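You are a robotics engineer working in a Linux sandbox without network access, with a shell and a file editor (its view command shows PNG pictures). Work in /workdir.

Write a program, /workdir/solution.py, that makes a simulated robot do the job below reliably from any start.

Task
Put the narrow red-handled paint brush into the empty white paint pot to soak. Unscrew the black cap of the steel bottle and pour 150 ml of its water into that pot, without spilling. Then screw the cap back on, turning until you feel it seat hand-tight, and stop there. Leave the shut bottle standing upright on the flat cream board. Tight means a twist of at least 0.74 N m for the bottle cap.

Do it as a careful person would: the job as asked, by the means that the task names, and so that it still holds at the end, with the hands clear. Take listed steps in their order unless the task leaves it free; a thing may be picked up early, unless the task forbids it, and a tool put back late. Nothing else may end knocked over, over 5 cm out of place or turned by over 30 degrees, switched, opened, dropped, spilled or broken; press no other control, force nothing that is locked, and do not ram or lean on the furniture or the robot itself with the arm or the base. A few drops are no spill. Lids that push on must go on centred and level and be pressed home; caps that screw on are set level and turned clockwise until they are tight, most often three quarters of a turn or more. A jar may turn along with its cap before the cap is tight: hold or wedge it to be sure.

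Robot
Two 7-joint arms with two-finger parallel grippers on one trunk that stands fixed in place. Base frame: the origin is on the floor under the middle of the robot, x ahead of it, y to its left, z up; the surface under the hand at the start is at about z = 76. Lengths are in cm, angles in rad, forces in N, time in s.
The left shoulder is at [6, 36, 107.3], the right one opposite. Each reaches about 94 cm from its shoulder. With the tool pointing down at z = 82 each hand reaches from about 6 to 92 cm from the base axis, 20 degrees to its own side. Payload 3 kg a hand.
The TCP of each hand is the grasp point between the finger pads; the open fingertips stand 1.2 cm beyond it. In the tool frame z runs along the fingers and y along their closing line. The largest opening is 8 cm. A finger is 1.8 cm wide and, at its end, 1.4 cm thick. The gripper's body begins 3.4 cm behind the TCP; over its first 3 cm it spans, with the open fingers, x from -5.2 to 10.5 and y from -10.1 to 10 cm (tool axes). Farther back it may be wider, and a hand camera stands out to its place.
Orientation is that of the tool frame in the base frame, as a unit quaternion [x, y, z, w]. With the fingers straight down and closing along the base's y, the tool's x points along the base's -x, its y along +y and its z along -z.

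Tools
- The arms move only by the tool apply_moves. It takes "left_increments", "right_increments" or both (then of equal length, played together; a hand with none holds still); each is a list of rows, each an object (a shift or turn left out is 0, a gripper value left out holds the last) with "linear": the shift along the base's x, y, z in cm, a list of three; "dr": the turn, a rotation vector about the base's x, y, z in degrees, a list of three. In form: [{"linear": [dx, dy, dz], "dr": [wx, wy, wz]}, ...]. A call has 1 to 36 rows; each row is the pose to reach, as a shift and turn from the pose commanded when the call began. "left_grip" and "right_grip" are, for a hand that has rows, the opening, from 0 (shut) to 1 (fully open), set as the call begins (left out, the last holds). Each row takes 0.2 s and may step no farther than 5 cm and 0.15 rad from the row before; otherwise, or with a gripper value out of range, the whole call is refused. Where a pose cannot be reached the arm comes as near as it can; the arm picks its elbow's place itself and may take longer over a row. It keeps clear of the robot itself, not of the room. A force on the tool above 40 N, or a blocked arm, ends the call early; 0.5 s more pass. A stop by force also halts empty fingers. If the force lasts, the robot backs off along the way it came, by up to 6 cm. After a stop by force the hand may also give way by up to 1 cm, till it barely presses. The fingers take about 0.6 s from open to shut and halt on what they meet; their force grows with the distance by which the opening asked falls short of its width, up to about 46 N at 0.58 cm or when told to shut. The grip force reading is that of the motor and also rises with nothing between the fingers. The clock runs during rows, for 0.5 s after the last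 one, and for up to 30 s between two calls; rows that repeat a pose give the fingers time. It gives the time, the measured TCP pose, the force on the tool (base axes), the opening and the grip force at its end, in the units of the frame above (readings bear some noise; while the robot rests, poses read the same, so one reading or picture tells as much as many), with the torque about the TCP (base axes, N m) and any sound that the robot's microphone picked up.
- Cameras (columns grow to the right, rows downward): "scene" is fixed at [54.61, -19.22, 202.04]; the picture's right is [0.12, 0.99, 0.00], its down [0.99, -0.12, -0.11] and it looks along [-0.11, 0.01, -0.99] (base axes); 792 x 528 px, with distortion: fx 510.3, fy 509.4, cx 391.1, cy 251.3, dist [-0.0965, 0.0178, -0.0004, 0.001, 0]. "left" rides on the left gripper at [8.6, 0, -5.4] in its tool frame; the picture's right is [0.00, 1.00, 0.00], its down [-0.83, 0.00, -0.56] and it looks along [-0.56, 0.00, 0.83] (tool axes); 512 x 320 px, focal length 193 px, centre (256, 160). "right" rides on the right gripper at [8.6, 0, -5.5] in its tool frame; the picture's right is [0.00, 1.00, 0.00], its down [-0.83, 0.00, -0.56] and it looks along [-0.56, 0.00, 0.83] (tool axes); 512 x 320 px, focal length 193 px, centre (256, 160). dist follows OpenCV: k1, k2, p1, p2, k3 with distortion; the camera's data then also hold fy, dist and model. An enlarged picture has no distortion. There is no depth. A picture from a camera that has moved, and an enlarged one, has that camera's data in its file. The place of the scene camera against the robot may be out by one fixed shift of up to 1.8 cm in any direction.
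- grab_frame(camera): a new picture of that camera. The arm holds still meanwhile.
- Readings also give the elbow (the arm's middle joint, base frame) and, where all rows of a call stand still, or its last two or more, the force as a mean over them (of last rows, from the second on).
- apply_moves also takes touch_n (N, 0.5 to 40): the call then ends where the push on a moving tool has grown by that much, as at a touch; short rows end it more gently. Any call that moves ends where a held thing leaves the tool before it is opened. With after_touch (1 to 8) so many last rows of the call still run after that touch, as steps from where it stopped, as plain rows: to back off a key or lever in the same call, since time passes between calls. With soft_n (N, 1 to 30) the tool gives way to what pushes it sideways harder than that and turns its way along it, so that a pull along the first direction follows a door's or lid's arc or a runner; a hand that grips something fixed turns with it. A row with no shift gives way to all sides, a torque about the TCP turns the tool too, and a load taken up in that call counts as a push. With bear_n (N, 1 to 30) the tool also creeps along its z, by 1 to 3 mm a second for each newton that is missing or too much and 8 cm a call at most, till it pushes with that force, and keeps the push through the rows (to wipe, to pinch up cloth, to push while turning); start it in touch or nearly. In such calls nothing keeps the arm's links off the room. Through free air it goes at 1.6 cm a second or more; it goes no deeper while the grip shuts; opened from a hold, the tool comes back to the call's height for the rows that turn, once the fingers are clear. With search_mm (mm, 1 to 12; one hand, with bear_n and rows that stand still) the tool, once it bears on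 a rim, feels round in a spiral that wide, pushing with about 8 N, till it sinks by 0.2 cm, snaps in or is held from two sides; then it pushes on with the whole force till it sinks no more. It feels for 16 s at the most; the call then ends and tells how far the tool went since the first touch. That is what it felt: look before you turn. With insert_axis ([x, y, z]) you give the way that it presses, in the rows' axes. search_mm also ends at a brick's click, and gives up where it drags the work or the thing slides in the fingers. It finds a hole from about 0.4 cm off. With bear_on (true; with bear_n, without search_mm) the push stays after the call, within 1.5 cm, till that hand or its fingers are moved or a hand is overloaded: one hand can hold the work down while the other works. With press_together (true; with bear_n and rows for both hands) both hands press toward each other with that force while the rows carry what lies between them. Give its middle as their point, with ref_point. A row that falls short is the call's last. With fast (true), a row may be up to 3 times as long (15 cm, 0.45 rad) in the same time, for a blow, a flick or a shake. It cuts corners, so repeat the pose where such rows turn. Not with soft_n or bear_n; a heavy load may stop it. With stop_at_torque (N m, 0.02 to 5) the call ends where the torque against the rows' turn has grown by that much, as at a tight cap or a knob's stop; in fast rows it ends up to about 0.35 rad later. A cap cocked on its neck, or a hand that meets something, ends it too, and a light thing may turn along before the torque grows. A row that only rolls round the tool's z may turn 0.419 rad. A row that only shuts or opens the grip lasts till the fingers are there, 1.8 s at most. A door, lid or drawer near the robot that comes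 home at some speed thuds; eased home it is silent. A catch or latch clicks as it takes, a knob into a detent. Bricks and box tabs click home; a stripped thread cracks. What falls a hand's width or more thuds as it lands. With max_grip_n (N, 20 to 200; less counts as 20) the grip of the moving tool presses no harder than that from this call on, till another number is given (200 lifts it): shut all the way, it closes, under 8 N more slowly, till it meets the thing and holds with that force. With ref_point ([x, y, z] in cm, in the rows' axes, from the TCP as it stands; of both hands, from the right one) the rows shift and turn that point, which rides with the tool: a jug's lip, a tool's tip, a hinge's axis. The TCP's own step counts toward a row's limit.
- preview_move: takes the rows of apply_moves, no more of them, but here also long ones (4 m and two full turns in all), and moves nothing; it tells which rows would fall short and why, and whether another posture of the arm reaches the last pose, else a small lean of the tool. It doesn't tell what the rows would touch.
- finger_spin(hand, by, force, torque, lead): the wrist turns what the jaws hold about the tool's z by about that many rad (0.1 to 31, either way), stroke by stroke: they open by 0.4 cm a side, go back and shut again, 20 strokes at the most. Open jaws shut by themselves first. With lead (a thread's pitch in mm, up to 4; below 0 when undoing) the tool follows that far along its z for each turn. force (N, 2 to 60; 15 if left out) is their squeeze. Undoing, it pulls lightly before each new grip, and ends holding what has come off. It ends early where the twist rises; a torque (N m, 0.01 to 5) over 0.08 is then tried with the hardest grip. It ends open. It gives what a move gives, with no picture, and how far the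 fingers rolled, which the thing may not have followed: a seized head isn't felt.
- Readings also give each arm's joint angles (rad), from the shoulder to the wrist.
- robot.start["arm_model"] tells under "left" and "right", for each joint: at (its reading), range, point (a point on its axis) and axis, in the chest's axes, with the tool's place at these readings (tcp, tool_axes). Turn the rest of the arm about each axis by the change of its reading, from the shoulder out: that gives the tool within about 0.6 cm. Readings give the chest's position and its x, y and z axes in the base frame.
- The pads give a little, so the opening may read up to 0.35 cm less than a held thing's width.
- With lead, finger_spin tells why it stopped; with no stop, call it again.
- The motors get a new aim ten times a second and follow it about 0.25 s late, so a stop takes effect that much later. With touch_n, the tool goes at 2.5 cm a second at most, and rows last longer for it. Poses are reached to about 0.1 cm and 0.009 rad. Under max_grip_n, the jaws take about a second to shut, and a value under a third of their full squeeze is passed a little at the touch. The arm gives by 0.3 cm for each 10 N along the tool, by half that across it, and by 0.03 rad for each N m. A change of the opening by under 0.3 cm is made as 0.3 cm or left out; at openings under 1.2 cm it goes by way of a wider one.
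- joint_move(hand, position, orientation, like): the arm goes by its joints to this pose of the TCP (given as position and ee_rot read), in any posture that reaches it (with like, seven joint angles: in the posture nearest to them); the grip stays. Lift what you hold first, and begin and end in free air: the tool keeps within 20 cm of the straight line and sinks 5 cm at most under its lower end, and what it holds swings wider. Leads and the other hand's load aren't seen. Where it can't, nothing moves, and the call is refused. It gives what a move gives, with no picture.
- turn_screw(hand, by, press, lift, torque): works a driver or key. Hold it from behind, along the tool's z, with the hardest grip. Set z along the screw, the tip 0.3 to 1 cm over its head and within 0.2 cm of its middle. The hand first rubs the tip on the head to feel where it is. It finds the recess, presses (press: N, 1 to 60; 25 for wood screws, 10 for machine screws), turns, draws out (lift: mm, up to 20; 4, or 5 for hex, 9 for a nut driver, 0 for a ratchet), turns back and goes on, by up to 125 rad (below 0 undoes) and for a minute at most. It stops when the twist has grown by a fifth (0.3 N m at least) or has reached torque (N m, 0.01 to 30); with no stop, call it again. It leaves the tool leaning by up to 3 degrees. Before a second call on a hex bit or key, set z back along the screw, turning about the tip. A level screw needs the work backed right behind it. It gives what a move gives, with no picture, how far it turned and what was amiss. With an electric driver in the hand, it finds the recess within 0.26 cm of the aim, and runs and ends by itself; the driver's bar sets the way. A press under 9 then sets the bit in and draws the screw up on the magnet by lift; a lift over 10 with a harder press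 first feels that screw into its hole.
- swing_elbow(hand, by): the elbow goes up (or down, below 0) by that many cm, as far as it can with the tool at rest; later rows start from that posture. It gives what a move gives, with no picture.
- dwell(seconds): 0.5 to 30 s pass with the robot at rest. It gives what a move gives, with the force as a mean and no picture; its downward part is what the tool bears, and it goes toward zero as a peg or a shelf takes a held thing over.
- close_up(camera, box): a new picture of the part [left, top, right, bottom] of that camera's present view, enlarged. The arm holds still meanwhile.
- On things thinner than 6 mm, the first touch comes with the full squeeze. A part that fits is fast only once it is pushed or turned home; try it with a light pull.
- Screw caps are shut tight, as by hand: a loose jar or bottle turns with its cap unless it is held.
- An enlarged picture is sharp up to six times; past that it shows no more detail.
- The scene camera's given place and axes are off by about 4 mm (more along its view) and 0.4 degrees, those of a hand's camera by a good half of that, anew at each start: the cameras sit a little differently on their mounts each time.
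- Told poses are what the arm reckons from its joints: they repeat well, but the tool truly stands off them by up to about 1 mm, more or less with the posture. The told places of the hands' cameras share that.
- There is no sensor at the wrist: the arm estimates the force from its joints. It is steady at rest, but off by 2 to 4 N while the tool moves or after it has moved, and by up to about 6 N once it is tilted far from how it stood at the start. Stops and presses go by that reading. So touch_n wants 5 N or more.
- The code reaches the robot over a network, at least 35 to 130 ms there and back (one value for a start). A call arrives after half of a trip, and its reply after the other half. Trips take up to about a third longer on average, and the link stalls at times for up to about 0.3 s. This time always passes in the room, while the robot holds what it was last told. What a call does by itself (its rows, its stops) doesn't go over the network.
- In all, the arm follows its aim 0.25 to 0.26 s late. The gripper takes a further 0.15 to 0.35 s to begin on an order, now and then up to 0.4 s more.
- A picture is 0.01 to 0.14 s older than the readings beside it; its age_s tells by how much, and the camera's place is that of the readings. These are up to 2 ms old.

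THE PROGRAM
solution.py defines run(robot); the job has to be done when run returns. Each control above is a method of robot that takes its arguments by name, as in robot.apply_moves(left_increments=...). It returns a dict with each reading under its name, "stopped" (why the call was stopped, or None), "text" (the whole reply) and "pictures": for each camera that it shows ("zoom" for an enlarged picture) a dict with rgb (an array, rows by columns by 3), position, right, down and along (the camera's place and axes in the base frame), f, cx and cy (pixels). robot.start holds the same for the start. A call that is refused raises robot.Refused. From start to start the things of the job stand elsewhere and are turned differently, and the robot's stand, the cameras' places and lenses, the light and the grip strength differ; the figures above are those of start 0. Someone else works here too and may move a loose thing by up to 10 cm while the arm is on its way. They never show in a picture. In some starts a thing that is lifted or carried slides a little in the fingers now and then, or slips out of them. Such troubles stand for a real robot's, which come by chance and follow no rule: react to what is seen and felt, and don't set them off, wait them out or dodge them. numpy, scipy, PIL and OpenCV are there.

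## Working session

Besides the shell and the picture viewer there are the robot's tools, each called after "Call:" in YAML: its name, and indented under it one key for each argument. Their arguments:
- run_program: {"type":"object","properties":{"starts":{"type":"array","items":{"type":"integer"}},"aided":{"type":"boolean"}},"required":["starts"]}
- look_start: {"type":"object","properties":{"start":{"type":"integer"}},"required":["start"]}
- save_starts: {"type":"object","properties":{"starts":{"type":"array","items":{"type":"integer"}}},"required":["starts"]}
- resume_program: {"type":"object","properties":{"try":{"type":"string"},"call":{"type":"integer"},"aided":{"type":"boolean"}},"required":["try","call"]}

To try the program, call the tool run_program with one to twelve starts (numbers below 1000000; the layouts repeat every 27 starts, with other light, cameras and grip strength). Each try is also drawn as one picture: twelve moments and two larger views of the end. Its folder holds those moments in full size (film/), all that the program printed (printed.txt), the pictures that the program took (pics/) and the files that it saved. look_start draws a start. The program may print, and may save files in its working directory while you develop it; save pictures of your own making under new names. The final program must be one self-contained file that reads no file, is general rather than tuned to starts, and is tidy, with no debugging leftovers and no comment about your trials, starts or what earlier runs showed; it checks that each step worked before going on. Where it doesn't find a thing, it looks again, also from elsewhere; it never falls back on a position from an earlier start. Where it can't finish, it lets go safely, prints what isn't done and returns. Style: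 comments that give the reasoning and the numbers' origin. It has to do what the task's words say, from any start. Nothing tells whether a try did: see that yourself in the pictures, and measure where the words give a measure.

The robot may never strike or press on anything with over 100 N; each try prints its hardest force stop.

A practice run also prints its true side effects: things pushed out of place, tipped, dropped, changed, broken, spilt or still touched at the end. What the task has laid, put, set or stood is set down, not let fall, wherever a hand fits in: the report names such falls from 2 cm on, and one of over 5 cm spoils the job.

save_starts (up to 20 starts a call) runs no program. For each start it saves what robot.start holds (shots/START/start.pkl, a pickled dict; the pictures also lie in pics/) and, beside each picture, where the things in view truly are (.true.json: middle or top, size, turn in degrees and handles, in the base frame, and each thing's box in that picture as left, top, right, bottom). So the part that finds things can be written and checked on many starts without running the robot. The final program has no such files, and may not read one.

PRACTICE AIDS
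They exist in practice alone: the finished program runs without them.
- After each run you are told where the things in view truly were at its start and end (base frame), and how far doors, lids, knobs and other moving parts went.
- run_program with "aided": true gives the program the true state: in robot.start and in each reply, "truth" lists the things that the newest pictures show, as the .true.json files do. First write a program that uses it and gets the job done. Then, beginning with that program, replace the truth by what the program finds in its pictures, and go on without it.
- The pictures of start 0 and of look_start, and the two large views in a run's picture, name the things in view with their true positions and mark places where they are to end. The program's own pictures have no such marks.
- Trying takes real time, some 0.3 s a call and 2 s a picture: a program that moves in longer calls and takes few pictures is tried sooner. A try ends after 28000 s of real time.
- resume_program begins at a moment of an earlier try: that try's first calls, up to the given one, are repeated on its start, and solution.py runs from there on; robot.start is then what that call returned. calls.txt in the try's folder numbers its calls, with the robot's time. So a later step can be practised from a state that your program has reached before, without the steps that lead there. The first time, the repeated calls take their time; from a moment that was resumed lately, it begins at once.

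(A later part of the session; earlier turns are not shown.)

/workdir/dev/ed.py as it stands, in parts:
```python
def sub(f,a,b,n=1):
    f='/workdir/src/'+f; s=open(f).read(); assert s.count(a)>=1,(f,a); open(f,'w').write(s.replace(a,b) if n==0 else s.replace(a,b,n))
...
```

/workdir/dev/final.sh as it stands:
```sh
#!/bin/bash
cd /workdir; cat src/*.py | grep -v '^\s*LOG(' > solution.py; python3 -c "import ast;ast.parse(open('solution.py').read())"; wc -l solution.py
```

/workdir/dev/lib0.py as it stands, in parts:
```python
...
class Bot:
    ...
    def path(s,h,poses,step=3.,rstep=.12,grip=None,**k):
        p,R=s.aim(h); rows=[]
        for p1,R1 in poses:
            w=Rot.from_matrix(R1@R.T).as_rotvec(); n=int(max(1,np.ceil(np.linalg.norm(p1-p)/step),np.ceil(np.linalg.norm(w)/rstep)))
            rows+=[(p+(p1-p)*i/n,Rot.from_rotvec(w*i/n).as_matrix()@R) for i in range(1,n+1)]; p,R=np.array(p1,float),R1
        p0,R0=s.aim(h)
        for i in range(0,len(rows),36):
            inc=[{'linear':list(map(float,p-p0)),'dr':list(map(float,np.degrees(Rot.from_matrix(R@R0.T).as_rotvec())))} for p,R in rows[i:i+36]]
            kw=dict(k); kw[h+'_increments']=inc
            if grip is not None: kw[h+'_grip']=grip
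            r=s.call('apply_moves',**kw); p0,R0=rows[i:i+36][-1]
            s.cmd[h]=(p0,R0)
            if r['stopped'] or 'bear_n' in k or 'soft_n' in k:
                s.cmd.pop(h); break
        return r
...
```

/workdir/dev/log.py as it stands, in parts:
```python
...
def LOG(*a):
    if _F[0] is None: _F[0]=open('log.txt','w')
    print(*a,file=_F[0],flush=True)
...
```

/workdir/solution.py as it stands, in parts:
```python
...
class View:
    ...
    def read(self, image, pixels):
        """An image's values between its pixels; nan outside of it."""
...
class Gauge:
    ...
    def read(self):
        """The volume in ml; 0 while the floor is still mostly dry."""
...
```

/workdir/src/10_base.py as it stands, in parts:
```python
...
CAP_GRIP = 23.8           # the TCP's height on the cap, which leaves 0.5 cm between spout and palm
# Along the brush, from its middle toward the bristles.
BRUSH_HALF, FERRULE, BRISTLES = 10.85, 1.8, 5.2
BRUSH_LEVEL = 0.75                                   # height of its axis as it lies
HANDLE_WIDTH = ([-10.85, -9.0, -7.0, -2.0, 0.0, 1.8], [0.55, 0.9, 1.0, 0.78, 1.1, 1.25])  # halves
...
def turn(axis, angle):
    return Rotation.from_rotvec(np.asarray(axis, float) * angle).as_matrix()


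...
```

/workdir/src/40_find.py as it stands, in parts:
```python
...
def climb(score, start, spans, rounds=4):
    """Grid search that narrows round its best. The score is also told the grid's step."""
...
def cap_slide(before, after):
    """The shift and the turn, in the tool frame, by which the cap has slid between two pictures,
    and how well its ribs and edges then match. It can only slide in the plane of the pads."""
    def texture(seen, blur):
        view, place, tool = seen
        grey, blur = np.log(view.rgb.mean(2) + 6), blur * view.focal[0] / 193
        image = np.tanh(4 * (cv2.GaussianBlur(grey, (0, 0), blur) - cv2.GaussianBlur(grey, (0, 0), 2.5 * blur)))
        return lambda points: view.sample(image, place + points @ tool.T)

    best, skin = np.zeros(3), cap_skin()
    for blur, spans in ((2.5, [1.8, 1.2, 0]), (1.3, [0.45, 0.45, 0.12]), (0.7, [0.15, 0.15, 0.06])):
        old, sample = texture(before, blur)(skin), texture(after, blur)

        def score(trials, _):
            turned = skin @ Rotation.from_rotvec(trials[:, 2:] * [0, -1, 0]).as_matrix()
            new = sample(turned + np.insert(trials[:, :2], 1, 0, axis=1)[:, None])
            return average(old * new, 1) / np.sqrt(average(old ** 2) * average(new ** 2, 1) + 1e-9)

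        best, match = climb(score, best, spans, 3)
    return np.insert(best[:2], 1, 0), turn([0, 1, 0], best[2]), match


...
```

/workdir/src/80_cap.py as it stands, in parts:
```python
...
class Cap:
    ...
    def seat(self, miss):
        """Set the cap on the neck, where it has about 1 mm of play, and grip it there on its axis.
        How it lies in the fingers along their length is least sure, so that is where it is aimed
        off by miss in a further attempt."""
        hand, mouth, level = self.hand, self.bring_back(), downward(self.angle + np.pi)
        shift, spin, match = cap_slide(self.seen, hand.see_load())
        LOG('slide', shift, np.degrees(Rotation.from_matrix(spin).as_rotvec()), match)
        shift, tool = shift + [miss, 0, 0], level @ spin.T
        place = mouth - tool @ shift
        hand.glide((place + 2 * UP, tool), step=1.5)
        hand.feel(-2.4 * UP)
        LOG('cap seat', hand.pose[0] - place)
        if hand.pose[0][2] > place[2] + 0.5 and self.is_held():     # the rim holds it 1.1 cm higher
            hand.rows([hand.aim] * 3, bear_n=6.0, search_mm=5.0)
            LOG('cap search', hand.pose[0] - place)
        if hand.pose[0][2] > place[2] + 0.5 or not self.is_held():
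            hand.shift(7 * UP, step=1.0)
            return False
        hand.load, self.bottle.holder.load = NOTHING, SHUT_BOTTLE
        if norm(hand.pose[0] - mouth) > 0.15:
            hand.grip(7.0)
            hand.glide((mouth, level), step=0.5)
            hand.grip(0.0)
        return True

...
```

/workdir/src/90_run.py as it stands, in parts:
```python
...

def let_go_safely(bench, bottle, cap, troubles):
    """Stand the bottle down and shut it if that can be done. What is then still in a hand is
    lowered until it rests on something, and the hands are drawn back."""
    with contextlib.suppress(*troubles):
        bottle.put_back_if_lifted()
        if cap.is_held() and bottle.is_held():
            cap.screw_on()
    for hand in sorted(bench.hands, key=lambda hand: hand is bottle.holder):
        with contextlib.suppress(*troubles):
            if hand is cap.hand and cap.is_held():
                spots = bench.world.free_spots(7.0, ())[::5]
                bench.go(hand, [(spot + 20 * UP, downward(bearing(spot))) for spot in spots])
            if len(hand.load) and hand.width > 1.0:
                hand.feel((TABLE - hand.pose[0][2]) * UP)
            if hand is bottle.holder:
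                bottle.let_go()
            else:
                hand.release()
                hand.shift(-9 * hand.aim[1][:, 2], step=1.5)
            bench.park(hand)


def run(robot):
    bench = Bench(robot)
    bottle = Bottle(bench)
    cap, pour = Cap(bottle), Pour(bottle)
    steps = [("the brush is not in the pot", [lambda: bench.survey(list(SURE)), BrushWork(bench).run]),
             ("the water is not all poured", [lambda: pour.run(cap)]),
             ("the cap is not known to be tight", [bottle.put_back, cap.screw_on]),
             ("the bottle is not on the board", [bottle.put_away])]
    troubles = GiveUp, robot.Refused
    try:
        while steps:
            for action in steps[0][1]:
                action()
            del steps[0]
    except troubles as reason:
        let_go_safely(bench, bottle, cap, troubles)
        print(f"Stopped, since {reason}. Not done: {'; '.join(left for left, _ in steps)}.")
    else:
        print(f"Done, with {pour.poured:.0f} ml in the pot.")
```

```bash
cd /workdir; cat > dev/e.py <<'E'
exec(open('/workdir/dev/ed.py').read())
sub('10_base.py','''# Along the brush, from its middle toward the bristles.
BRUSH_HALF, FERRULE, BRISTLES = 10.85, 1.8, 5.2
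''','''BRUSH_HALF, FERRULE = 10.85, 1.8                     # from the brush's middle toward its bristles
''')
sub('40_find.py','''    """The shift and the turn, in the tool frame, by which the cap has slid between two pictures,
    and how well its ribs and edges then match. It can only slide in the plane of the pads."""''','''    """The shift and the turn, in the tool frame, by which the cap has slid between two pictures:
    those that make its ribs and edges match best. It can only slide in the plane of the pads."""''')
sub('40_find.py','''        best, match = climb(score, best, spans, 3)
    return np.insert(best[:2], 1, 0), turn([0, 1, 0], best[2]), match''','''        best, _ = climb(score, best, spans, 3)
    return np.insert(best[:2], 1, 0), turn([0, 1, 0], best[2])''')
sub('80_cap.py','shift, spin, match = cap_slide','shift, spin = cap_slide')
sub('80_cap.py','as_rotvec()), match)','as_rotvec()))')
sub('90_run.py','def let_go_safely(bench, bottle, cap, troubles):','def let_go_safely(bench, bottle, cap):')
sub('90_run.py','''    lowered until it rests on something, and the hands are drawn back."""''','''    lowered until it rests on something, and the hands are drawn back. A part of this that
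    fails must not keep the rest from being tried."""''')
sub('90_run.py','contextlib.suppress(*troubles)','contextlib.suppress(Exception)',0)
sub('90_run.py','''    troubles = GiveUp, robot.Refused
''','')
sub('90_run.py','''    except troubles as reason:
        let_go_safely(bench, bottle, cap, troubles)
        print(f"Stopped, since {reason}. Not done''','''    except Exception as reason:            # whatever it is, no hand may be left with the open bottle
        LOG(__import__('traceback').format_exc())
        let_go_safely(bench, bottle, cap)
        print(f"Stopped: {reason}. Not done''')
E
python3 dev/e.py; dev/final.sh; python3 dev/lint.py; tail -45 solution.py; dev/build.sh dev/log.py dev/t4.py; tail -8 solution.py
```

```text
2434 solution.py
unused top ['run']
unused attr []


# ----------------------------------------------------------------------------------- the job

def let_go_safely(bench, bottle, cap):
    """Stand the bottle down and shut it if that can be done. What is then still in a hand is
    lowered until it rests on something, and the hands are drawn back. A part of this that
    fails must not keep the rest from being tried."""
        bottle.put_back_if_lifted()
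        if cap.is_held() and bottle.is_held():
            cap.screw_on()
    for hand in sorted(bench.hands, key=lambda hand: hand is bottle.holder):
            if hand is cap.hand and cap.is_held():
                spots = bench.world.free_spots(7.0, ())[::5]
                bench.go(hand, [(spot + 20 * UP, downward(bearing(spot))) for spot in spots])
            if len(hand.load) and hand.width > 1.0:
                hand.feel((TABLE - hand.pose[0][2]) * UP)
            if hand is bottle.holder:
                bottle.let_go()
            else:
                hand.release()
                hand.shift(-9 * hand.aim[1][:, 2], step=1.5)
            bench.park(hand)


def run(robot):
    bench = Bench(robot)
    bottle = Bottle(bench)
    cap, pour = Cap(bottle), Pour(bottle)
    steps = [("the brush is not in the pot", [lambda: bench.survey(list(SURE)), BrushWork(bench).run]),
             ("the water is not all poured", [lambda: pour.run(cap)]),
             ("the cap is not known to be tight", [bottle.put_back, cap.screw_on]),
             ("the bottle is not on the board", [bottle.put_away])]
    try:
        while steps:
            for action in steps[0][1]:
                action()
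            del steps[0]
    except Exception as reason:            # whatever it is, no hand may be left with the open bottle
        let_go_safely(bench, bottle, cap)
        print(f"Stopped: {reason}. Not done: {'; '.join(left for left, _ in steps)}.")
    else:
        print(f"Done, with {pour.poured:.0f} ml in the pot.")
2557 solution.py
_run=run
def run(robot):
    """MODE: D dry, W wet"""
    if MODE=='D': Pour.dose=lambda P:P.tip_to(TILTS[3],0.1)
    try: _run(robot)
    except Exception as e:
        import traceback; LOG(traceback.format_exc()); print('EXC',repr(e))
MODE='W'
```

Call:
run_program:
  starts: [93,94,95,96,97,98,99,100,101,102,103,104]

```text
start 93: the program ran to its end; ended at 316 s after 251 calls; force stops 0; side effects: none; picture: runs/040_start93/film.png
truly, at the start (base frame, cm): narrow paint brush middle [36.0, 20.9, 76.7], turned 49.0 degrees; paint pot middle [53.4, 31.6, 82.0], turned -94.0 degrees; steel bottle middle [29.3, 1.0, 87.9], turned 55.0 degrees; sample board middle [51.1, -38.6, 76.6], turned -144.0 degrees; tin lid middle [54.0, 48.0, 88.8], turned -75.0 degrees; bottle cap middle [29.7, 1.5, 100.5], turned 55.0 degrees; navy paint tin middle [54.0, 48.0, 82.2], turned -75.0 degrees; lid middle [71.0, 49.0, 84.8], turned -80.0 degrees; wall filler tub middle [71.0, 49.0, 80.5], turned -80.0 degrees
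truly, at the end (base frame, cm): narrow paint brush middle [54.5, 33.6, 84.6], turned -120.0 degrees; paint pot middle [53.4, 31.6, 82.0], turned -94.0 degrees; steel bottle middle [51.7, -39.0, 89.1], turned 46.0 degrees; sample board middle [51.1, -38.6, 76.6], turned -144.0 degrees; bottle cap middle [51.3, -39.5, 101.8], turned -134.0 degrees
truly, parts that move: pole locking collar turns from 0 (shut) to 90 (open) degrees: 0 at the start, 0 to 0 on the way, 0 at the end; pole grip slides from 0 (shut) to 360 (open) mm: -0 at the start, -0 to -0 on the way, -0 at the end
Done, with 146 ml in the pot.

start 94: the program ran to its end; ended at 357 s after 278 calls; force stops 0; side effects: none; picture: runs/040_start94/film.png
truly, at the start (base frame, cm): narrow paint brush middle [28.2, 23.5, 76.7], turned -115.0 degrees; paint pot middle [44.6, 22.1, 82.0], turned 168.0 degrees; steel bottle middle [57.1, 6.0, 87.9], turned 163.0 degrees; sample board middle [43.1, -35.1, 76.6], turned -40.0 degrees; bottle cap middle [56.5, 6.2, 100.5], turned 162.0 degrees; tin lid middle [54.0, 53.0, 88.8], turned -75.0 degrees; navy paint tin middle [54.0, 53.0, 82.2], turned -75.0 degrees; lid middle [71.0, 54.0, 84.8], turned -80.0 degrees
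truly, at the end (base frame, cm): narrow paint brush middle [45.8, 23.9, 84.6], turned -127.0 degrees; paint pot middle [44.6, 22.1, 82.0], turned 167.0 degrees; steel bottle middle [43.1, -34.8, 89.1], turned 175.0 degrees; sample board middle [43.1, -35.1, 76.6], turned -40.0 degrees; bottle cap middle [43.8, -34.9, 101.8], turned -2.0 degrees
truly, parts that move: pole grip slides from 0 (shut) to 360 (open) mm: -0 at the start, -0 to -0 on the way, -0 at the end
Done, with 152 ml in the pot.

start 95: the program ran to its end; ended at 339 s after 269 calls; force stops 0; side effects: none; picture: runs/040_start95/film.png
truly, at the start (base frame, cm): narrow paint brush middle [28.1, -3.2, 76.7], turned -113.0 degrees; paint pot middle [39.6, 27.7, 82.0], turned 105.0 degrees; steel bottle middle [56.1, -6.8, 87.9], turned 63.0 degrees; sample board middle [52.1, -37.3, 76.6], turned -168.0 degrees; bottle cap middle [56.4, -6.2, 100.5], turned 63.0 degrees; tin lid middle [54.0, 48.0, 88.8], turned -75.0 degrees; lid middle [71.0, 49.0, 84.8], turned -80.0 degrees; wide paint brush middle [70.8, 24.6, 76.7], turned -86.0 degrees; navy paint tin middle [54.0, 48.0, 82.2], turned -75.0 degrees
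truly, at the end (base frame, cm): narrow paint brush middle [39.7, 29.9, 84.6], turned -90.0 degrees; paint pot middle [39.6, 27.7, 82.0], turned 105.0 degrees; steel bottle middle [51.8, -37.5, 89.1], turned 52.0 degrees; sample board middle [52.1, -37.3, 76.6], turned -168.0 degrees; bottle cap middle [51.5, -38.0, 101.8], turned -115.0 degrees
truly, parts that move: pole grip slides from 0 (shut) to 360 (open) mm: -0 at the start, -0 to -0 on the way, -0 at the end
Done, with 149 ml in the pot.

start 96: the program ran to its end; ended at 279 s after 237 calls; force stops 0; side effects: none; picture: runs/040_start96/film.png
truly, at the start (base frame, cm): narrow paint brush middle [42.7, 23.6, 76.7], turned -152.0 degrees; paint pot middle [56.8, 7.0, 82.0], turned 162.0 degrees; steel bottle middle [22.8, -3.6, 87.9], turned 56.0 degrees; sample board middle [45.9, -21.2, 76.6], turned -97.0 degrees; carrier bag middle [82.7, -28.2, 77.1]; tin lid middle [54.0, 48.0, 88.8], turned -75.0 degrees
truly, at the end (base frame, cm): narrow paint brush middle [58.7, 8.0, 84.6], turned -151.0 degrees; paint pot middle [56.8, 6.9, 82.0], turned 162.0 degrees; steel bottle middle [46.5, -21.0, 89.1], turned 66.0 degrees; sample board middle [45.9, -21.2, 76.6], turned -97.0 degrees; bottle cap middle [46.3, -21.6, 101.8], turned -113.0 degrees
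truly, parts that move: pole grip slides from 0 (shut) to 360 (open) mm: -0 at the start, -0 to -0 on the way, -0 at the end
Done, with 147 ml in the pot.

start 97: the program ran to its end; ended at 300 s after 244 calls; force stops 0; side effects: none; picture: runs/040_start97/film.png
truly, at the start (base frame, cm): narrow paint brush middle [35.5, 41.5, 76.7], turned -35.0 degrees; paint pot middle [34.4, 14.5, 82.0], turned -161.0 degrees; steel bottle middle [59.1, -6.0, 87.9], turned -166.0 degrees; sample board middle [59.6, -30.7, 76.6], turned -179.0 degrees; bottle cap middle [58.5, -6.2, 100.5], turned -166.0 degrees; tin lid middle [54.0, 53.0, 88.8], turned -75.0 degrees
truly, at the end (base frame, cm): narrow paint brush middle [35.3, 16.5, 84.6], turned -120.0 degrees; paint pot middle [34.4, 14.5, 82.0], turned -160.0 degrees; steel bottle middle [59.4, -30.7, 89.1], turned -174.0 degrees; sample board middle [59.6, -30.7, 76.6], turned -179.0 degrees; bottle cap middle [60.0, -30.6, 101.8], turned 10.0 degrees
Done, with 150 ml in the pot.

start 98: the program ran to its end; ended at 84 s after 56 calls; force stops 0; side effects: none; picture: runs/040_start98/film.png
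truly, at the start (base frame, cm): narrow paint brush middle [31.1, 4.4, 76.7], turned -75.0 degrees; paint pot middle [57.7, 21.2, 82.0], turned -104.0 degrees; steel bottle middle [49.8, -12.7, 87.9], turned -136.0 degrees; sample board middle [43.0, -41.0, 76.6], turned 49.0 degrees; bottle cap middle [49.3, -13.2, 100.5], turned -136.0 degrees
truly, at the end (base frame, cm): narrow paint brush middle [58.5, 23.2, 84.6], turned -115.0 degrees; paint pot middle [57.7, 21.1, 82.0], turned -104.0 degrees; steel bottle middle [49.8, -12.7, 87.9], turned -135.0 degrees; sample board middle [43.0, -41.0, 76.6], turned 49.0 degrees; bottle cap middle [49.4, -13.1, 100.5], turned -135.0 degrees
truly, parts that move: pole grip slides from 0 (shut) to 360 (open) mm: -0 at the start, -0 to -0 on the way, -0 at the end; pole locking collar turns from 0 (shut) to 90 (open) degrees: 0 at the start, 0 to 0 on the way, 0 at the end
Stopped: the cap is out of reach. Not done: the water is not all poured; the cap is not known to be tight; the bottle is not on the board.

start 99: the program ran to its end; ended at 362 s after 277 calls; force stops 0; side effects: none; picture: runs/040_start99/film.png
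truly, at the start (base frame, cm): narrow paint brush middle [49.2, 27.7, 76.7], turned -105.0 degrees; paint pot middle [50.0, 5.2, 82.0], turned 172.0 degrees; steel bottle middle [64.2, -16.9, 87.9], turned -59.0 degrees; sample board middle [56.4, -46.5, 76.6], turned 127.0 degrees; bottle cap middle [64.5, -17.5, 100.5], turned -59.0 degrees
truly, at the end (base frame, cm): narrow paint brush middle [51.8, 6.2, 84.6], turned -151.0 degrees; paint pot middle [50.0, 5.1, 82.0], turned 172.0 degrees; steel bottle middle [56.6, -46.4, 89.1], turned -78.0 degrees; sample board middle [56.4, -46.5, 76.6], turned 127.0 degrees; bottle cap middle [56.3, -45.9, 101.8], turned 115.0 degrees
Done, with 153 ml in the pot.

start 100: the program ran to its end; ended at 299 s after 247 calls; force stops 0; side effects: none; picture: runs/040_start100/film.png
truly, at the start (base frame, cm): narrow paint brush middle [38.8, 11.4, 76.7], turned 164.0 degrees; paint pot middle [48.0, 35.7, 82.0], turned 73.0 degrees; steel bottle middle [65.5, 5.6, 87.9], turned -139.0 degrees; sample board middle [39.6, -8.0, 76.6], turned -105.0 degrees; bottle cap middle [65.0, 5.2, 100.5], turned -139.0 degrees; tin lid middle [59.0, 58.0, 88.8], turned -75.0 degrees; navy paint tin middle [59.0, 58.0, 82.2], turned -75.0 degrees; lid middle [76.0, 59.0, 84.8], turned -80.0 degrees; wide paint brush middle [82.0, 34.6, 76.7], turned -86.0 degrees; wall filler tub middle [76.0, 59.0, 80.5], turned -80.0 degrees
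truly, at the end (base frame, cm): narrow paint brush middle [48.9, 37.6, 84.6], turned -119.0 degrees; paint pot middle [48.0, 35.7, 82.0], turned 73.0 degrees; steel bottle middle [39.1, -8.6, 89.1], turned -126.0 degrees; sample board middle [39.6, -8.0, 76.6], turned -105.0 degrees; bottle cap middle [39.5, -8.1, 101.8], turned 50.0 degrees
truly, parts that move: pole grip slides from 0 (shut) to 360 (open) mm: -0 at the start, -0 to -0 on the way, -0 at the end
Done, with 153 ml in the pot.

start 101: the program ran to its end; ended at 321 s after 252 calls; force stops 0; side effects: none; picture: runs/040_start101/film.png
truly, at the start (base frame, cm): narrow paint brush middle [38.7, 17.5, 76.7], turned -135.0 degrees; paint pot middle [63.3, 9.4, 82.0], turned -80.0 degrees; steel bottle middle [35.8, 0.8, 87.9], turned -121.0 degrees; sample board middle [43.1, -39.9, 76.6], turned -178.0 degrees; bottle cap middle [35.5, 0.2, 100.5], turned -121.0 degrees
truly, at the end (base frame, cm): narrow paint brush middle [65.0, 10.6, 84.6], turned -145.0 degrees; paint pot middle [63.3, 9.3, 82.0], turned -80.0 degrees; steel bottle middle [42.8, -40.0, 89.1], turned -113.0 degrees; sample board middle [43.1, -39.9, 76.6], turned -178.0 degrees; bottle cap middle [43.1, -39.5, 101.8], turned 65.0 degrees
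truly, parts that move: pole grip slides from 0 (shut) to 360 (open) mm: -0 at the start, -0 to -0 on the way, -0 at the end
Done, with 149 ml in the pot.

start 102: the program ran to its end; ended at 307 s after 249 calls; force stops 1, the hardest at 40 N; side effects: none; picture: runs/040_start102/film.png
truly, at the start (base frame, cm): narrow paint brush middle [37.4, 35.6, 76.7], turned -178.0 degrees; paint pot middle [63.8, 28.6, 82.0], turned -32.0 degrees; steel bottle middle [37.2, 16.1, 87.9], turned 169.0 degrees; sample board middle [47.3, -19.8, 76.6], turned 105.0 degrees; bottle cap middle [36.6, 16.2, 100.5], turned 169.0 degrees; tin lid middle [54.0, 53.0, 88.8], turned -75.0 degrees; navy paint tin middle [54.0, 53.0, 82.2], turned -75.0 degrees
truly, at the end (base frame, cm): narrow paint brush middle [65.2, 30.3, 84.6], turned -123.0 degrees; paint pot middle [63.8, 28.6, 82.0], turned -32.0 degrees; steel bottle middle [47.2, -20.2, 89.1], turned 170.0 degrees; sample board middle [47.3, -19.8, 76.6], turned 105.0 degrees; bottle cap middle [47.9, -20.2, 101.8], turned -5.0 degrees
truly, parts that move: pole grip slides from 0 (shut) to 360 (open) mm: -0 at the start, -0 to -0 on the way, -0 at the end; pole locking collar turns from 0 (shut) to 90 (open) degrees: 0 at the start, 0 to 0 on the way, 0 at the end
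Done, with 158 ml in the pot.

start 103: the program ran to its end; ended at 311 s after 257 calls; force stops 0; side effects: none; picture: runs/040_start103/film.png
truly, at the start (base frame, cm): narrow paint brush middle [32.7, -9.1, 76.7], turned 85.0 degrees; paint pot middle [67.1, -10.4, 82.0], turned 21.0 degrees; steel bottle middle [43.0, 10.2, 87.9], turned -53.0 degrees; sample board middle [42.6, -43.3, 76.6], turned 108.0 degrees; bottle cap middle [43.4, 9.7, 100.5], turned -53.0 degrees
truly, at the end (base frame, cm): narrow paint brush middle [69.0, -9.3, 84.6], turned -149.0 degrees; paint pot middle [67.1, -10.4, 82.0], turned 21.0 degrees; steel bottle middle [43.4, -42.7, 89.1], turned -132.0 degrees; sample board middle [42.6, -43.3, 76.6], turned 108.0 degrees; bottle cap middle [43.8, -42.2, 101.8], turned 51.0 degrees
Done, with 151 ml in the pot.

start 104: the program ran to its end; ended at 292 s after 244 calls; force stops 1, the hardest at 40 N; side effects: none; picture: runs/040_start104/film.png
truly, at the start (base frame, cm): narrow paint brush middle [51.1, 28.6, 76.7], turned -142.0 degrees; paint pot middle [36.8, 9.7, 82.0], turned 11.0 degrees; steel bottle middle [59.9, -5.9, 87.9], turned 20.0 degrees; sample board middle [36.6, -19.3, 76.6], turned 160.0 degrees; bottle cap middle [60.5, -5.7, 100.5], turned 20.0 degrees; tin lid middle [59.0, 48.0, 88.8], turned -75.0 degrees; navy paint tin middle [59.0, 48.0, 82.2], turned -75.0 degrees
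truly, at the end (base frame, cm): narrow paint brush middle [37.9, 11.6, 84.6], turned -121.0 degrees; paint pot middle [36.8, 9.7, 82.0], turned 11.0 degrees; steel bottle middle [37.5, -18.9, 89.1], turned 99.0 degrees; sample board middle [36.6, -19.3, 76.6], turned 160.0 degrees; bottle cap middle [37.4, -19.5, 101.8], turned -104.0 degrees
truly, parts that move: pole grip slides from 0 (shut) to 360 (open) mm: -0 at the start, -0 to -0 on the way, -0 at the end; pole locking collar turns from 0 (shut) to 90 (open) degrees: 0 at the start, 0 to 0 on the way, 0 at the end
Done, with 147 ml in the pot.
```

```bash
cd /workdir; sed -n '/STATE brush/,$p' runs/040_start98/log.txt | cut -c1-230 | head -70
```

```text
STATE brush 35
#36 pic right R92
  find bottle 1 [ 50.07 -12.9    0.  ] 0.64
#37 pic left R93
  find pot 1 [57.58 21.16  0.  ] 0.74
  <plan_hold 5.0s (right, (5.934119456780721), ([ 1.52, 0.39, -0.27, 2.56, -1.51, 1.48, -0.2 ]))
  <plan_work 5.0s (None, (right, (5.934119456780721), ([ 1.52, 0.39, -0.27, 2.56, -1.51, 1.48, -0.2 ])))
#38 joint t56.5 R105 r [26.88, -33.72, 127.95] F [0.8, 1.3, 0.1] M [-0.22, 0.12, -0.04] w 8.01 q [0.2, -0.88, 0.01, 2.24, -0.1, 2.0, -0.02] 
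#39 joint t58.1 R108 r [39.4, -26.88, 115.38] F [-0.7, 1.3, -0.1] M [-0.26, 0.04, 0.27] w 8.01 q [0.73, -0.39, -0.04, 2.34, -0.69, 1.8, -0.08] 
#40 joint t59.8 R110 r [40.05, -7.67, 101.44] F [-0.3, 1.9, -0.9] M [-0.02, -0.11, 0.05] w 8.01 q [1.31, 0.1, -0.14, 2.44, -1.28, 1.62, -0.11] 
#41 joint t61.1 R112 r [37.52, -8.33, 88.98] F [2.3, 0.9, -0.8] M [0.07, -0.09, 0.03] w 8.01 q [1.47, 0.39, -0.23, 2.56, -1.51, 1.49, -0.21] 
#42 pic right R113
  find bottle 1 [ 49.85 -12.68   0.  ] 0.45
#43 pic left R114
  find bottle 2 [ 50.08 -12.91   0.  ] 0.65
#44 apply t63.0 R116 r [43.2, -10.42, 84.98] F [2.6, 0.9, 0.3] M [-0.01, -0.12, -0.06] w 8.01 q [1.37, 0.54, -0.29, 2.49, -1.65, 1.41, -0.12] 
#45 pic right R117
ahead [-0.44  0.29  0.  ] 0.72 None
#46 apply t67.0 R122 r [49.35, -12.51, 84.98] F [1.4, 2.3, -0.4] M [-0.11, -0.06, -0.23] w 8.01 q [1.28, 0.57, -0.36, 2.44, -1.8, 1.34, -0.11] {'touch_n': 6.0}
#47 apply t68.6 R125 r [49.35, -12.53, 84.98] F [1.5, 2.1, -0.4] M [-0.06, -0.05, -0.19] w 6.55 q [1.28, 0.57, -0.36, 2.44, -1.8, 1.34, -0.11] {'right_grip': 0.0}
  <take 0.5s True
STATE hold 47
GIVEUP the cap is out of reach
Traceback (most recent call last):
  File "solution.py", line 2447, in run
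    action()
    ~~~~~~^^
  File "solution.py", line 2441, in <lambda>
    ("the water is not all poured", [lambda: pour.run(cap)]),
                                             ~~~~~~~~^^^^^
  File "solution.py", line 2547, in g
    r=f(self,*a); save_state(_O['B'],name,_O['W'],_O['C'],_O['P']); return r
  File "solution.py", line 2395, in run
    cap.unscrew()
    ~~~~~~~~~~~^^
  File "solution.py", line 2547, in g
    r=f(self,*a); save_state(_O['B'],name,_O['W'],_O['C'],_O['P']); return r
  File "solution.py", line 2217, in unscrew
    self.take(rise)
    ~~~~~~~~~^^^^^^
  File "solution.py", line 2184, in take
    angle = self.go_over(BEARINGS, 0.4 * np.abs(wrap(BEARINGS)))
  File "solution.py", line 2494, in g
    t=_time.process_time(); r=f(*a,**k); s=repr(r).replace('\n',' ').replace('array','').replace('np.float64','').replace('  ',' ')
                              ~^^^^^^^^
  File "solution.py", line 2142, in go_over
    raise GiveUp("the cap is out of reach")
<run_path>.GiveUp: the cap is out of reach

#48 apply t71.6 R131 l [27.86, 29.02, 136.62] F [-0.9, 0.1, -2.1] M [-0.05, -0.04, -0.17] w 8.01 q [0.18, -0.81, -0.04, 1.99, 0.2, 2.02, 0.28] 
#49 joint t72.9 R134 l [26.98, 27.26, 127.75] F [0.8, -0.2, 0.9] M [0.01, 0.05, -0.08] w 8.01 q [0.17, -0.96, 0.0, 2.32, 0.23, 1.84, 0.27] 
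#50 apply t74.1 R136 r [49.34, -12.53, 84.98] F [0.8, 1.3, 0.4] M [-0.04, -0.03, -0.09] w 6.55 q [1.28, 0.57, -0.36, 2.44, -1.8, 1.34, -0.11] {'touch_n': 6.0} !! stopped in row 3 (right hand): the force on the tool changed by as m
#51 apply t75.4 R138 r [49.34, -12.53, 84.97] F [0.6, 1.2, 0.0] M [-0.08, -0.06, -0.07] w 7.96 q [1.28, 0.57, -0.36, 2.44, -1.8, 1.34, -0.11] {'right_grip': 1.0}
#52 apply t78.0 R141 r [37.04, -8.04, 89.2] F [2.1, 1.9, -0.5] M [-0.02, -0.16, -0.22] w 7.96 q [1.44, 0.38, -0.19, 2.57, -1.51, 1.51, -0.21] 
#53 joint t79.3 R143 r [38.27, -5.24, 105.92] F [1.5, 2.1, 0.1] M [-0.02, -0.03, -0.32] w 7.96 q [1.43, 0.04, -0.18, 2.43, -1.31, 1.7, -0.08] 
#54 joint t80.8 R146 r [39.05, -22.5, 117.09] F [1.2, 1.1, -0.9] M [-0.27, 0.25, -0.11] w 7.96 q [1.03, -0.44, -0.18, 2.35, -0.79, 1.79, 0.12] 
#55 joint t83.1 R149 r [30.03, -32.59, 127.46] F [-1.1, -0.3, -0.9] M [0.13, -0.02, 0.02] w 7.96 q [0.64, -0.91, -0.2, 2.26, -0.26, 1.89, 0.31] 
#56 joint t84.3 R150 r [27.11, -35.21, 127.78] F [-1.9, 0.5, -0.3] M [0.11, -0.17, 0.12] w 7.96 q [0.42, -1.02, -0.27, 2.31, -0.01, 1.88, 0.33] 
```

```bash
cd /workdir; for s in 102 104; do echo == $s; grep -B7 -A7 "passed its limit" runs/040_start$s/log.txt | cut -c1-330; done
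```

```text
== 102
mouth [ 0.02 -0.03  0.05] [-0.21  0.05  0.03] [0.79 0.94]
#200 pic left R1168
slide [ 0.06  0.   -0.08] [ 0.   -0.18  0.  ]
#201 apply t229.1 R1179 l [37.26, 15.94, 102.13] F [0.6, 0.5, 2.0] M [-0.15, 0.08, 0.15] w 4.95 q [-0.28, -0.7, 0.83, 2.66, 0.58, 1.07, -0.07] 
#202 apply t231.5 R1187 l [37.27, 15.93, 101.41] F [0.6, -0.6, 1.1] M [0.01, 0.09, 0.1] w 4.95 q [-0.28, -0.69, 0.84, 2.67, 0.58, 1.05, -0.07] {'touch_n': 6.0} !! stopped in row 9 (left hand): the force on the tool changed by as much as was asked; the commanded pose now lies on the row's line, as far along as the tool got
#203 apply t232.7 R1192 l [37.28, 15.93, 101.41] F [0.8, -0.8, 0.3] M [0.02, 0.05, 0.1] w 4.95 q [-0.28, -0.69, 0.84, 2.67, 0.58, 1.05, -0.06] {'touch_n': 6.0} !! stopped in row 3 (left hand): the force on the tool changed by as much as was asked; the commanded pose now lies on the row's line, as far along as the tool got
cap seat [ 0.08 -0.01  1.24]
#204 apply t238.4 R1215 l [37.01, 15.88, 100.32] F [0.6, 2.5, -3.3] M [-0.11, -0.2, 0.15] w 4.95 q [-0.28, -0.67, 0.86, 2.69, 0.58, 1.02, -0.06] {'bear_n': 6.0, 'search_mm': 5.0} !! the left tool went since the first touch: [-0.27, -0.02, -1.1] stopped in row 3 (right hand): the force on the tool passed its limit at 40 N (the re
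cap search [-0.19 -0.06  0.15]
#205 apply t240.4 R1222 l [37.01, 15.88, 100.29] F [-0.2, 0.2, 1.5] M [-0.05, -0.1, 0.12] w 7.04 q [-0.28, -0.67, 0.86, 2.69, 0.58, 1.02, -0.06] {'left_grip': 0.875}
#206 apply t241.2 R1224 l [37.23, 15.93, 100.33] F [-0.3, -0.7, 1.4] M [-0.01, -0.09, 0.14] w 7.04 q [-0.28, -0.66, 0.85, 2.69, 0.58, 1.02, -0.06] 
#207 apply t243.3 R1231 l [37.2, 15.91, 100.35] F [-0.2, -1.0, 1.0] M [0.06, -0.09, 0.1] w 4.95 q [-0.28, -0.66, 0.85, 2.69, 0.58, 1.02, -0.06] {'left_grip': 0.0}
#208 apply t250.2 R1261 l [37.18, 15.91, 100.17] F [-2.7, -0.2, 4.9] M [0.09, 0.14, 0.13] w 4.95 q [0.37, -0.46, 0.21, 2.72, 0.11, 0.88, -2.82] {'bear_n': 5.0, 'stop_at_torque': 0.55}
tighten 0 0.0 [0.03 0.06] 100.17 [-2.7 -0.2  4.9]
#209 apply t252.6 R1268 l [37.09, 15.94, 100.15] F [0.5, -0.8, 1.1] M [0.04, 0.08, 0.13] w 8.01 q [0.37, -0.46, 0.21, 2.72, 0.11, 0.88, -2.82] {'left_grip': 1.0}
== 104
#189 pic left R1090
#190 apply t214.2 R1101 l [59.73, -5.79, 108.9] F [3.1, 0.6, -0.8] M [-0.21, 0.19, 0.01] w 4.94 q [0.9, 0.42, -0.3, 1.46, 0.13, 1.28, 0.92] 
#191 pic left R1102
mouth [0.12 0.35 0.05] [ 0.1  -0.09  0.02] [0.75 0.9 ]
#192 pic left R1104
slide [0.03 0.   0.02] [ 0.   -0.18  0.  ]
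#193 apply t217.3 R1115 l [59.85, -5.33, 102.3] F [1.5, -0.7, -1.0] M [0.01, 0.07, -0.07] w 4.94 q [0.9, 0.46, -0.29, 1.58, 0.14, 1.12, 0.92] 
#194 apply t220.7 R1128 l [59.87, -5.34, 100.22] F [3.2, 0.2, -5.9] M [-0.22, 0.21, -0.14] w 4.94 q [0.89, 0.48, -0.28, 1.61, 0.14, 1.08, 0.92] {'touch_n': 6.0} !! stopped in row 15 (right hand): the force on the tool passed its limit at 40 N (the readings are from after the stop); the commanded pose is now the measured one
#195 apply t221.9 R1132 l [59.88, -5.36, 100.2] F [2.2, 0.1, 0.3] M [-0.17, 0.29, 0.05] w 4.94 q [0.89, 0.48, -0.28, 1.6, 0.15, 1.08, 0.91] {'touch_n': 6.0}
cap seat [-0.03 -0.05 -0.07]
#196 apply t228.9 R1160 l [59.91, -5.35, 100.02] F [0.4, -0.1, 2.9] M [-0.01, 0.31, 0.11] w 4.94 q [0.46, 0.47, 0.23, 1.61, -0.12, 1.08, -2.06] {'bear_n': 5.0, 'stop_at_torque': 0.55}
tighten 0 0.0 [0.06 0.14] 100.02 [ 0.4 -0.1  2.9]
#197 apply t230.9 R1166 l [59.92, -5.33, 100.01] F [1.9, -0.4, -1.2] M [-0.01, 0.25, 0.03] w 7.99 q [0.46, 0.47, 0.23, 1.61, -0.12, 1.08, -2.06] {'left_grip': 1.0}
#198 apply t232.4 R1170 l [59.91, -5.34, 108.58] F [2.8, 1.0, -1.3] M [-0.21, 0.36, -0.18] w 7.99 q [0.45, 0.42, 0.25, 1.48, -0.11, 1.26, -2.07] 
#199 pic left R1171
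```

```bash
cd /workdir; for s in 102 104; do echo == $s; grep -B28 "passed its limit" runs/040_start$s/log.txt | grep -v "pic\|^sag" | cut -c1-200; grep "passed its limit" runs/040_start$s/log.txt | cut -c200-; done; ls runs/040_start104; grep -l "passed its limit" runs/03[0-37]*/log.txt; head -c 600 runs/040_start104/calls.txt
```

```text
== 102
#183 apply t203.8 R1084 r [37.44, 15.73, 88.98] F [-1.1, 1.5, 2.1] M [-0.66, -0.33, -0.67] w 6.41 q [0.1, 0.78, 0.65, 2.04, 1.44, 1.15, 0.45] 
#185 apply t205.6 R1092 r [37.43, 15.71, 86.97] F [0.4, 0.8, 2.7] M [-0.82, -0.52, -0.27] w 6.41 q [0.12, 0.83, 0.63, 2.01, 1.43, 1.14, 0.43] {'touch_n': 8.0}
#186 apply t209.4 R1103 r [37.41, 15.75, 84.96] F [-0.8, 2.7, 0.0] M [-0.55, -0.28, -0.38] w 6.41 q [0.13, 0.87, 0.61, 1.99, 1.42, 1.14, 0.41] {'touch_n': 6.0} !! stopped in row 16 (right hand): the f
#187 apply t210.6 R1107 r [37.42, 15.77, 84.98] F [-0.4, 0.3, 1.5] M [-0.74, -0.34, -0.32] w 6.41 q [0.13, 0.87, 0.61, 1.99, 1.42, 1.14, 0.41] {'touch_n': 6.0} !! stopped in row 3 (right hand): the fo
regrip [ 0.12  0.01 -0.02]
#188 apply t211.9 R1110 r [37.42, 15.77, 84.98] F [-0.5, -0.7, 4.3] M [-0.66, -0.35, -0.4] w 7.41 q [0.13, 0.87, 0.61, 1.99, 1.42, 1.14, 0.41] {'right_grip': 0.9199999999999999}
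#189 apply t212.7 R1112 r [37.28, 15.69, 84.99] F [-0.1, 0.0, 5.4] M [-0.65, -0.29, -0.4] w 7.41 q [0.13, 0.87, 0.61, 1.99, 1.42, 1.14, 0.4] 
#190 apply t214.3 R1117 r [37.32, 15.7, 85.0] F [1.0, 0.9, 5.4] M [-0.67, -0.26, -0.36] w 6.41 q [0.13, 0.87, 0.61, 1.99, 1.42, 1.14, 0.4] {'right_grip': 0.0}
#191 joint t215.8 R1122 l [68.03, 37.12, 105.88] F [1.0, -2.0, 2.2] M [0.18, -0.08, -0.16] w 4.95 q [-0.31, 0.65, 0.19, 1.2, 0.38, 1.87, 0.28] 
#192 joint t217.7 R1129 l [61.67, 26.59, 110.67] F [1.4, -1.6, 1.0] M [0.18, 0.0, -0.04] w 4.95 q [-0.14, 0.3, 0.21, 1.57, 0.31, 1.7, -0.55] 
#193 joint t219.6 R1135 l [52.26, 19.46, 113.17] F [1.6, 0.0, 1.0] M [-0.04, 0.03, 0.1] w 4.95 q [-0.08, -0.04, 0.32, 1.94, 0.26, 1.53, -1.39] 
#194 joint t221.4 R1142 l [41.9, 16.5, 112.71] F [1.6, -0.1, 0.3] M [-0.09, 0.22, 0.0] w 4.95 q [0.26, -0.39, 0.15, 2.3, 0.19, 1.37, -2.22] 
#195 joint t223.0 R1149 l [37.21, 16.05, 108.76] F [-0.2, 1.5, 0.9] M [-0.26, -0.01, 0.14] w 4.95 q [0.38, -0.58, 0.17, 2.58, 0.1, 1.13, -2.84] 
#196 apply t223.8 R1151 l [37.19, 16.07, 108.74] F [-0.1, 2.0, 0.7] M [-0.29, 0.01, 0.08] w 4.95 q [0.38, -0.57, 0.17, 2.58, 0.1, 1.14, -2.84] 
#198 apply t226.1 R1163 l [37.26, 16.04, 108.7] F [0.8, 0.3, 0.6] M [-0.14, 0.1, 0.06] w 4.95 q [-0.27, -0.77, 0.73, 2.55, 0.51, 1.25, -0.06] 
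mouth [ 0.02 -0.03  0.05] [-0.21  0.05  0.03] [0.79 0.94]
slide [ 0.06  0.   -0.08] [ 0.   -0.18  0.  ]
#201 apply t229.1 R1179 l [37.26, 15.94, 102.13] F [0.6, 0.5, 2.0] M [-0.15, 0.08, 0.15] w 4.95 q [-0.28, -0.7, 0.83, 2.66, 0.58, 1.07, -0.07] 
#202 apply t231.5 R1187 l [37.27, 15.93, 101.41] F [0.6, -0.6, 1.1] M [0.01, 0.09, 0.1] w 4.95 q [-0.28, -0.69, 0.84, 2.67, 0.58, 1.05, -0.07] {'touch_n': 6.0} !! stopped in row 9 (left hand): the for
#203 apply t232.7 R1192 l [37.28, 15.93, 101.41] F [0.8, -0.8, 0.3] M [0.02, 0.05, 0.1] w 4.95 q [-0.28, -0.69, 0.84, 2.67, 0.58, 1.05, -0.06] {'touch_n': 6.0} !! stopped in row 3 (left hand): the for
cap seat [ 0.08 -0.01  1.24]
#204 apply t238.4 R1215 l [37.01, 15.88, 100.32] F [0.6, 2.5, -3.3] M [-0.11, -0.2, 0.15] w 4.95 q [-0.28, -0.67, 0.86, 2.69, 0.58, 1.02, -0.06] {'bear_n': 6.0, 'search_mm': 5.0} !! the left tool went
t since the first touch: [-0.27, -0.02, -1.1] stopped in row 3 (right hand): the force on the tool passed its limit at 40 N (the readings are from after the stop); the commanded pose is now the measured one
== 104
final 147.3006159567648
STATE poured 173
#174 apply t192.9 R1026 r [54.74, 3.11, 89.09] F [1.5, 1.3, -4.6] M [0.55, -0.48, 0.36] w 6.4 q [0.32, 0.53, 0.16, 2.24, 2.32, 1.25, 0.21] 
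#176 apply t194.5 R1034 r [57.12, -1.39, 89.1] F [1.7, 0.8, -4.4] M [0.44, -0.56, 0.5] w 6.4 q [0.26, 0.52, 0.13, 2.26, 2.32, 1.26, 0.21] 
#178 apply t196.1 R1040 r [59.57, -6.01, 89.12] F [0.9, 1.1, -5.4] M [0.67, -0.67, 0.35] w 6.4 q [0.21, 0.51, 0.1, 2.28, 2.34, 1.28, 0.22] 
#180 apply t197.8 R1046 r [59.59, -6.07, 87.08] F [0.3, 1.4, -2.9] M [0.36, -0.45, 0.42] w 6.4 q [0.2, 0.56, 0.09, 2.26, 2.34, 1.3, 0.2] {'touch_n': 8.0}
#181 apply t201.9 R1057 r [59.56, -5.98, 85.06] F [0.6, 1.4, -6.3] M [0.68, -0.61, 0.5] w 6.4 q [0.22, 0.62, 0.07, 2.23, 2.34, 1.33, 0.18] {'touch_n': 6.0} !! stopped in row 17 (right hand): the force
#182 apply t203.0 R1060 r [59.56, -5.97, 85.07] F [0.9, 1.7, -5.9] M [0.6, -0.44, 0.43] w 6.4 q [0.22, 0.62, 0.08, 2.23, 2.35, 1.33, 0.18] {'touch_n': 6.0} !! stopped in row 3 (right hand): the force 
regrip [-0.04  0.03  0.07]
#183 apply t204.6 R1063 r [59.57, -5.96, 85.08] F [1.6, 0.9, -3.2] M [0.67, -0.56, 0.5] w 7.4 q [0.22, 0.62, 0.08, 2.23, 2.35, 1.33, 0.18] {'right_grip': 0.9199999999999999}
#184 apply t205.3 R1066 r [59.57, -5.95, 84.96] F [1.5, 0.1, -3.2] M [0.63, -0.6, 0.55] w 7.4 q [0.22, 0.62, 0.08, 2.24, 2.36, 1.33, 0.17] 
#185 apply t207.2 R1071 r [59.58, -5.96, 84.96] F [1.5, 0.2, -3.2] M [0.66, -0.61, 0.49] w 6.4 q [0.22, 0.62, 0.08, 2.24, 2.36, 1.33, 0.17] {'right_grip': 0.0}
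#186 joint t209.2 R1078 l [56.73, 9.1, 106.67] F [1.8, -1.6, 0.4] M [-0.07, 0.17, -0.17] w 4.94 q [0.44, 0.25, -0.02, 1.71, 0.18, 1.46, -1.25] 
#187 joint t211.1 R1086 l [59.76, -5.76, 108.86] F [3.2, 1.4, -2.0] M [-0.35, 0.15, 0.1] w 4.94 q [0.59, 0.41, 0.09, 1.46, -0.04, 1.27, -2.11] 
#188 apply t211.8 R1088 l [59.73, -5.79, 108.82] F [3.0, 1.3, -2.2] M [-0.31, 0.14, 0.09] w 4.94 q [0.59, 0.41, 0.09, 1.46, -0.04, 1.27, -2.11] 
#190 apply t214.2 R1101 l [59.73, -5.79, 108.9] F [3.1, 0.6, -0.8] M [-0.21, 0.19, 0.01] w 4.94 q [0.9, 0.42, -0.3, 1.46, 0.13, 1.28, 0.92] 
mouth [0.12 0.35 0.05] [ 0.1  -0.09  0.02] [0.75 0.9 ]
slide [0.03 0.   0.02] [ 0.   -0.18  0.  ]
#193 apply t217.3 R1115 l [59.85, -5.33, 102.3] F [1.5, -0.7, -1.0] M [0.01, 0.07, -0.07] w 4.94 q [0.9, 0.46, -0.29, 1.58, 0.14, 1.12, 0.92] 
#194 apply t220.7 R1128 l [59.87, -5.34, 100.22] F [3.2, 0.2, -5.9] M [-0.22, 0.21, -0.14] w 4.94 q [0.89, 0.48, -0.28, 1.61, 0.14, 1.08, 0.92] {'touch_n': 6.0} !! stopped in row 15 (right hand): the 
 force on the tool passed its limit at 40 N (the readings are from after the stop); the commanded pose is now the measured one
brush.pkl
calls.txt
film
film.png
hold.pkl
log.txt
open.pkl
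pics
poured.pkl
printed.txt
shut.pkl
solution.py
start.pkl
runs/032_start58/log.txt
1 2.1 s joint_move
2 4.4 s joint_move
3 4.5 s grab_frame
4 4.7 s grab_frame
5 5.0 s grab_frame
6 9.7 s joint_move
7 11.6 s joint_move
8 13.4 s joint_move
9 15.0 s apply_moves
10 15.1 s grab_frame
11 16.5 s apply_moves
12 16.6 s grab_frame
13 18.0 s apply_moves
14 19.4 s apply_moves
15 20.9 s apply_moves
16 22.7 s apply_moves
17 24.0 s joint_move
18 25.5 s joint_move
19 27.0 s joint_move
20 28.0 s joint_move
21 28.1 s grab_frame
22 28.2 s grab_frame
23 28.6 s grab_frame
24 28.8 s grab_frame
25 29.8 s apply_moves
26 35.6 s apply_moves
27 38.9 s apply_moves
28 40.7 s apply_moves
29 43.7 s apply_m
```

```bash
cd /workdir; cat dev/ls.py dev/o3.py; ls runs/040_start98
```

```text
# offline: load a saved state with joints taken from the log
import glob,pickle,numpy as np,cv2,time,re,sys
exec(''.join(open(f).read() for f in sorted(glob.glob('/workdir/src/*.py'))))
np.set_printoptions(precision=2,suppress=True,linewidth=220)
LOG=lambda *a:None; TRUE={}
def state(run,name):
    S=pickle.load(open(f'{run}/{name}.pkl','rb')); st=pickle.load(open(run+'/start.pkl','rb')); rd=dict(st)
    class Rb: start=st
    B=Bench.__new__(Bench); B.left,B.right=B.hands=[Hand(Rb,k,rd) for k in('left','right')]; B.left.other,B.right.other=B.right,B.left
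    B.world=World.__new__(World); vars(B.world).update(S['world']); B.edge=S['edge']; B.scene_cloth=S['scene']
    for h,d in zip(B.hands,S['hands']): vars(h).update(d)
    for l in open(run+'/log.txt'):
        if l.startswith('STATE '+name): break
        m=re.match(r'#\d+ \w+ t\S+ R\d+ (\w) .* w (\S+) q (\[.*?\])',l)
        if m:
            h=B.left if m[1]=='l' else B.right; setq(h,eval(m[3])); rd[h.name+'_grip_width']=float(m[2])
    W=Bottle(B)
    for k,v in S['w'].items(): setattr(W,k,getattr(B,v) if isinstance(v,str) and v in('left','right') else v)
    return B,W
def setq(h,q):
    q=np.array(q); p,t=h.arm.poses(q[None]); h.readings[h.name+'_joint angles']=q; h.readings[h.name+'_position']=p[0]; h.readings[h.name+'_ee_rot']=Rotation.from_matrix(t[0]).as_quat(); h.aim=h.pose
import os; os.environ['OMP_NUM_THREADS']=os.environ['OPENBLAS_NUM_THREADS']='1'
exec(open('/workdir/dev/off.py').read())
LOG=lambda *a:None
def setq(h,q):
    q=np.array(q); p,t=h.arm.poses(q[None]); h.readings[h.name+'_joint angles']=q; h.readings[h.name+'_position']=p[0]; h.readings[h.name+'_ee_rot']=Rotation.from_matrix(t[0]).as_quat(); h.aim=h.pose
def one(a):
    n,seed=a; B,T,views=bench(n); w=B.world; K=BrushWork(B); W=Bottle(B); t=time.time(); out=f'{n} s{seed}'
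    if seed:
        rnd=np.random.default_rng(seed*100+n)
        for _ in range(200):
            th=rnd.choice(['pot','pot','bottle','brush','board']); d=rnd.uniform(6,10)*heading(rnd.uniform(0,7)); p=w.poses[th]+d; r=dict(pot=7,bottle=4,brush=6,board=10)[th]
            old=w.poses.pop(th); pts=on_table(p)+circle(12)*r+3*UP
            ok=w.distance(pts).min()>2 and p[0]>B.edge+r and all(norm((p-q)[:2])>r+dict(pot=7,bottle=4,brush=6,board=11)[k] for k,q in w.poses.items())
            w.poses[th]=p if ok else old
            if ok: out+=f' {th}{d[:2].round()}'; break
    plan=K.plan(w.poses['brush']); pot=w.foot('pot')
    if plan: side=K.soaks(*plan[:2])[0][1][0]; out+=' brush '+plan[0].name[0]
    else:
        side=bearing(pot-B.right.arm.shoulder); ok=False
        for hand in B.hands:
            for index,way in list(K.picks(hand,w.poses['brush'],SHIFT_GRIPS).items())[:2]:
                ok=ok or any(K.picks(hand,pose,[SHIFT_GRIPS[index]]) and K.plan(pose) for pose in K.resting_poses(hand))
        out+=' brush regrasp' if ok else ' BRUSH FAIL'
    tip=-4.3*heading(side)+1.1*UP; w.handle=np.array([tip,tip+21.7*unit(5.9*heading(side)+12.4*UP-tip)]); del w.poses['brush']
    calls=[]; f=W.plan_hold; W.plan_hold=lambda foot,wary:(calls.append(wary),f(foot,wary))[1]
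    try:
        spot,grip=W.plan_work(); out+=f' | {"wary" if calls[-1] else "LENIENT"} spot {spot} {grip[0].name} {round(np.degrees(grip[1]))}'
        if spot is not None: w.poses['bottle']=spot*FLAT; grip=f(spot,calls[-1]); out+=' then '+grip[0].name
        h=grip[0]; last=W.carrier(h,NOTHING).follow(grip[2],[approach_path(w.foot('bottle'),grip[1])])[0][0]
        direct=[bool(W.plan_carry(h,last,s,SHUT_BOTTLE)) for s in W.board_spots()[:3]]
        out+=f' board {direct}' if not all(direct) else ''
        if not any(direct): out+=' ok by regrip' if W.plan_move(W.board_spots())[1] else ' BOARD FAIL'
    except GiveUp as e: out+=f' FAIL {e}'
    return out+f' pot {pot[:2].round()} {time.time()-t:.0f}s'
if __name__=='__main__':
    import multiprocessing as mp
    with mp.Pool(2) as P:
        for r in P.imap(one,[(n,int(s)) for s in sys.argv[1:] for n in range(27)]): print(r,flush=True)
brush.pkl
calls.txt
film
film.png
hold.pkl
log.txt
pics
printed.txt
solution.py
start.pkl
```

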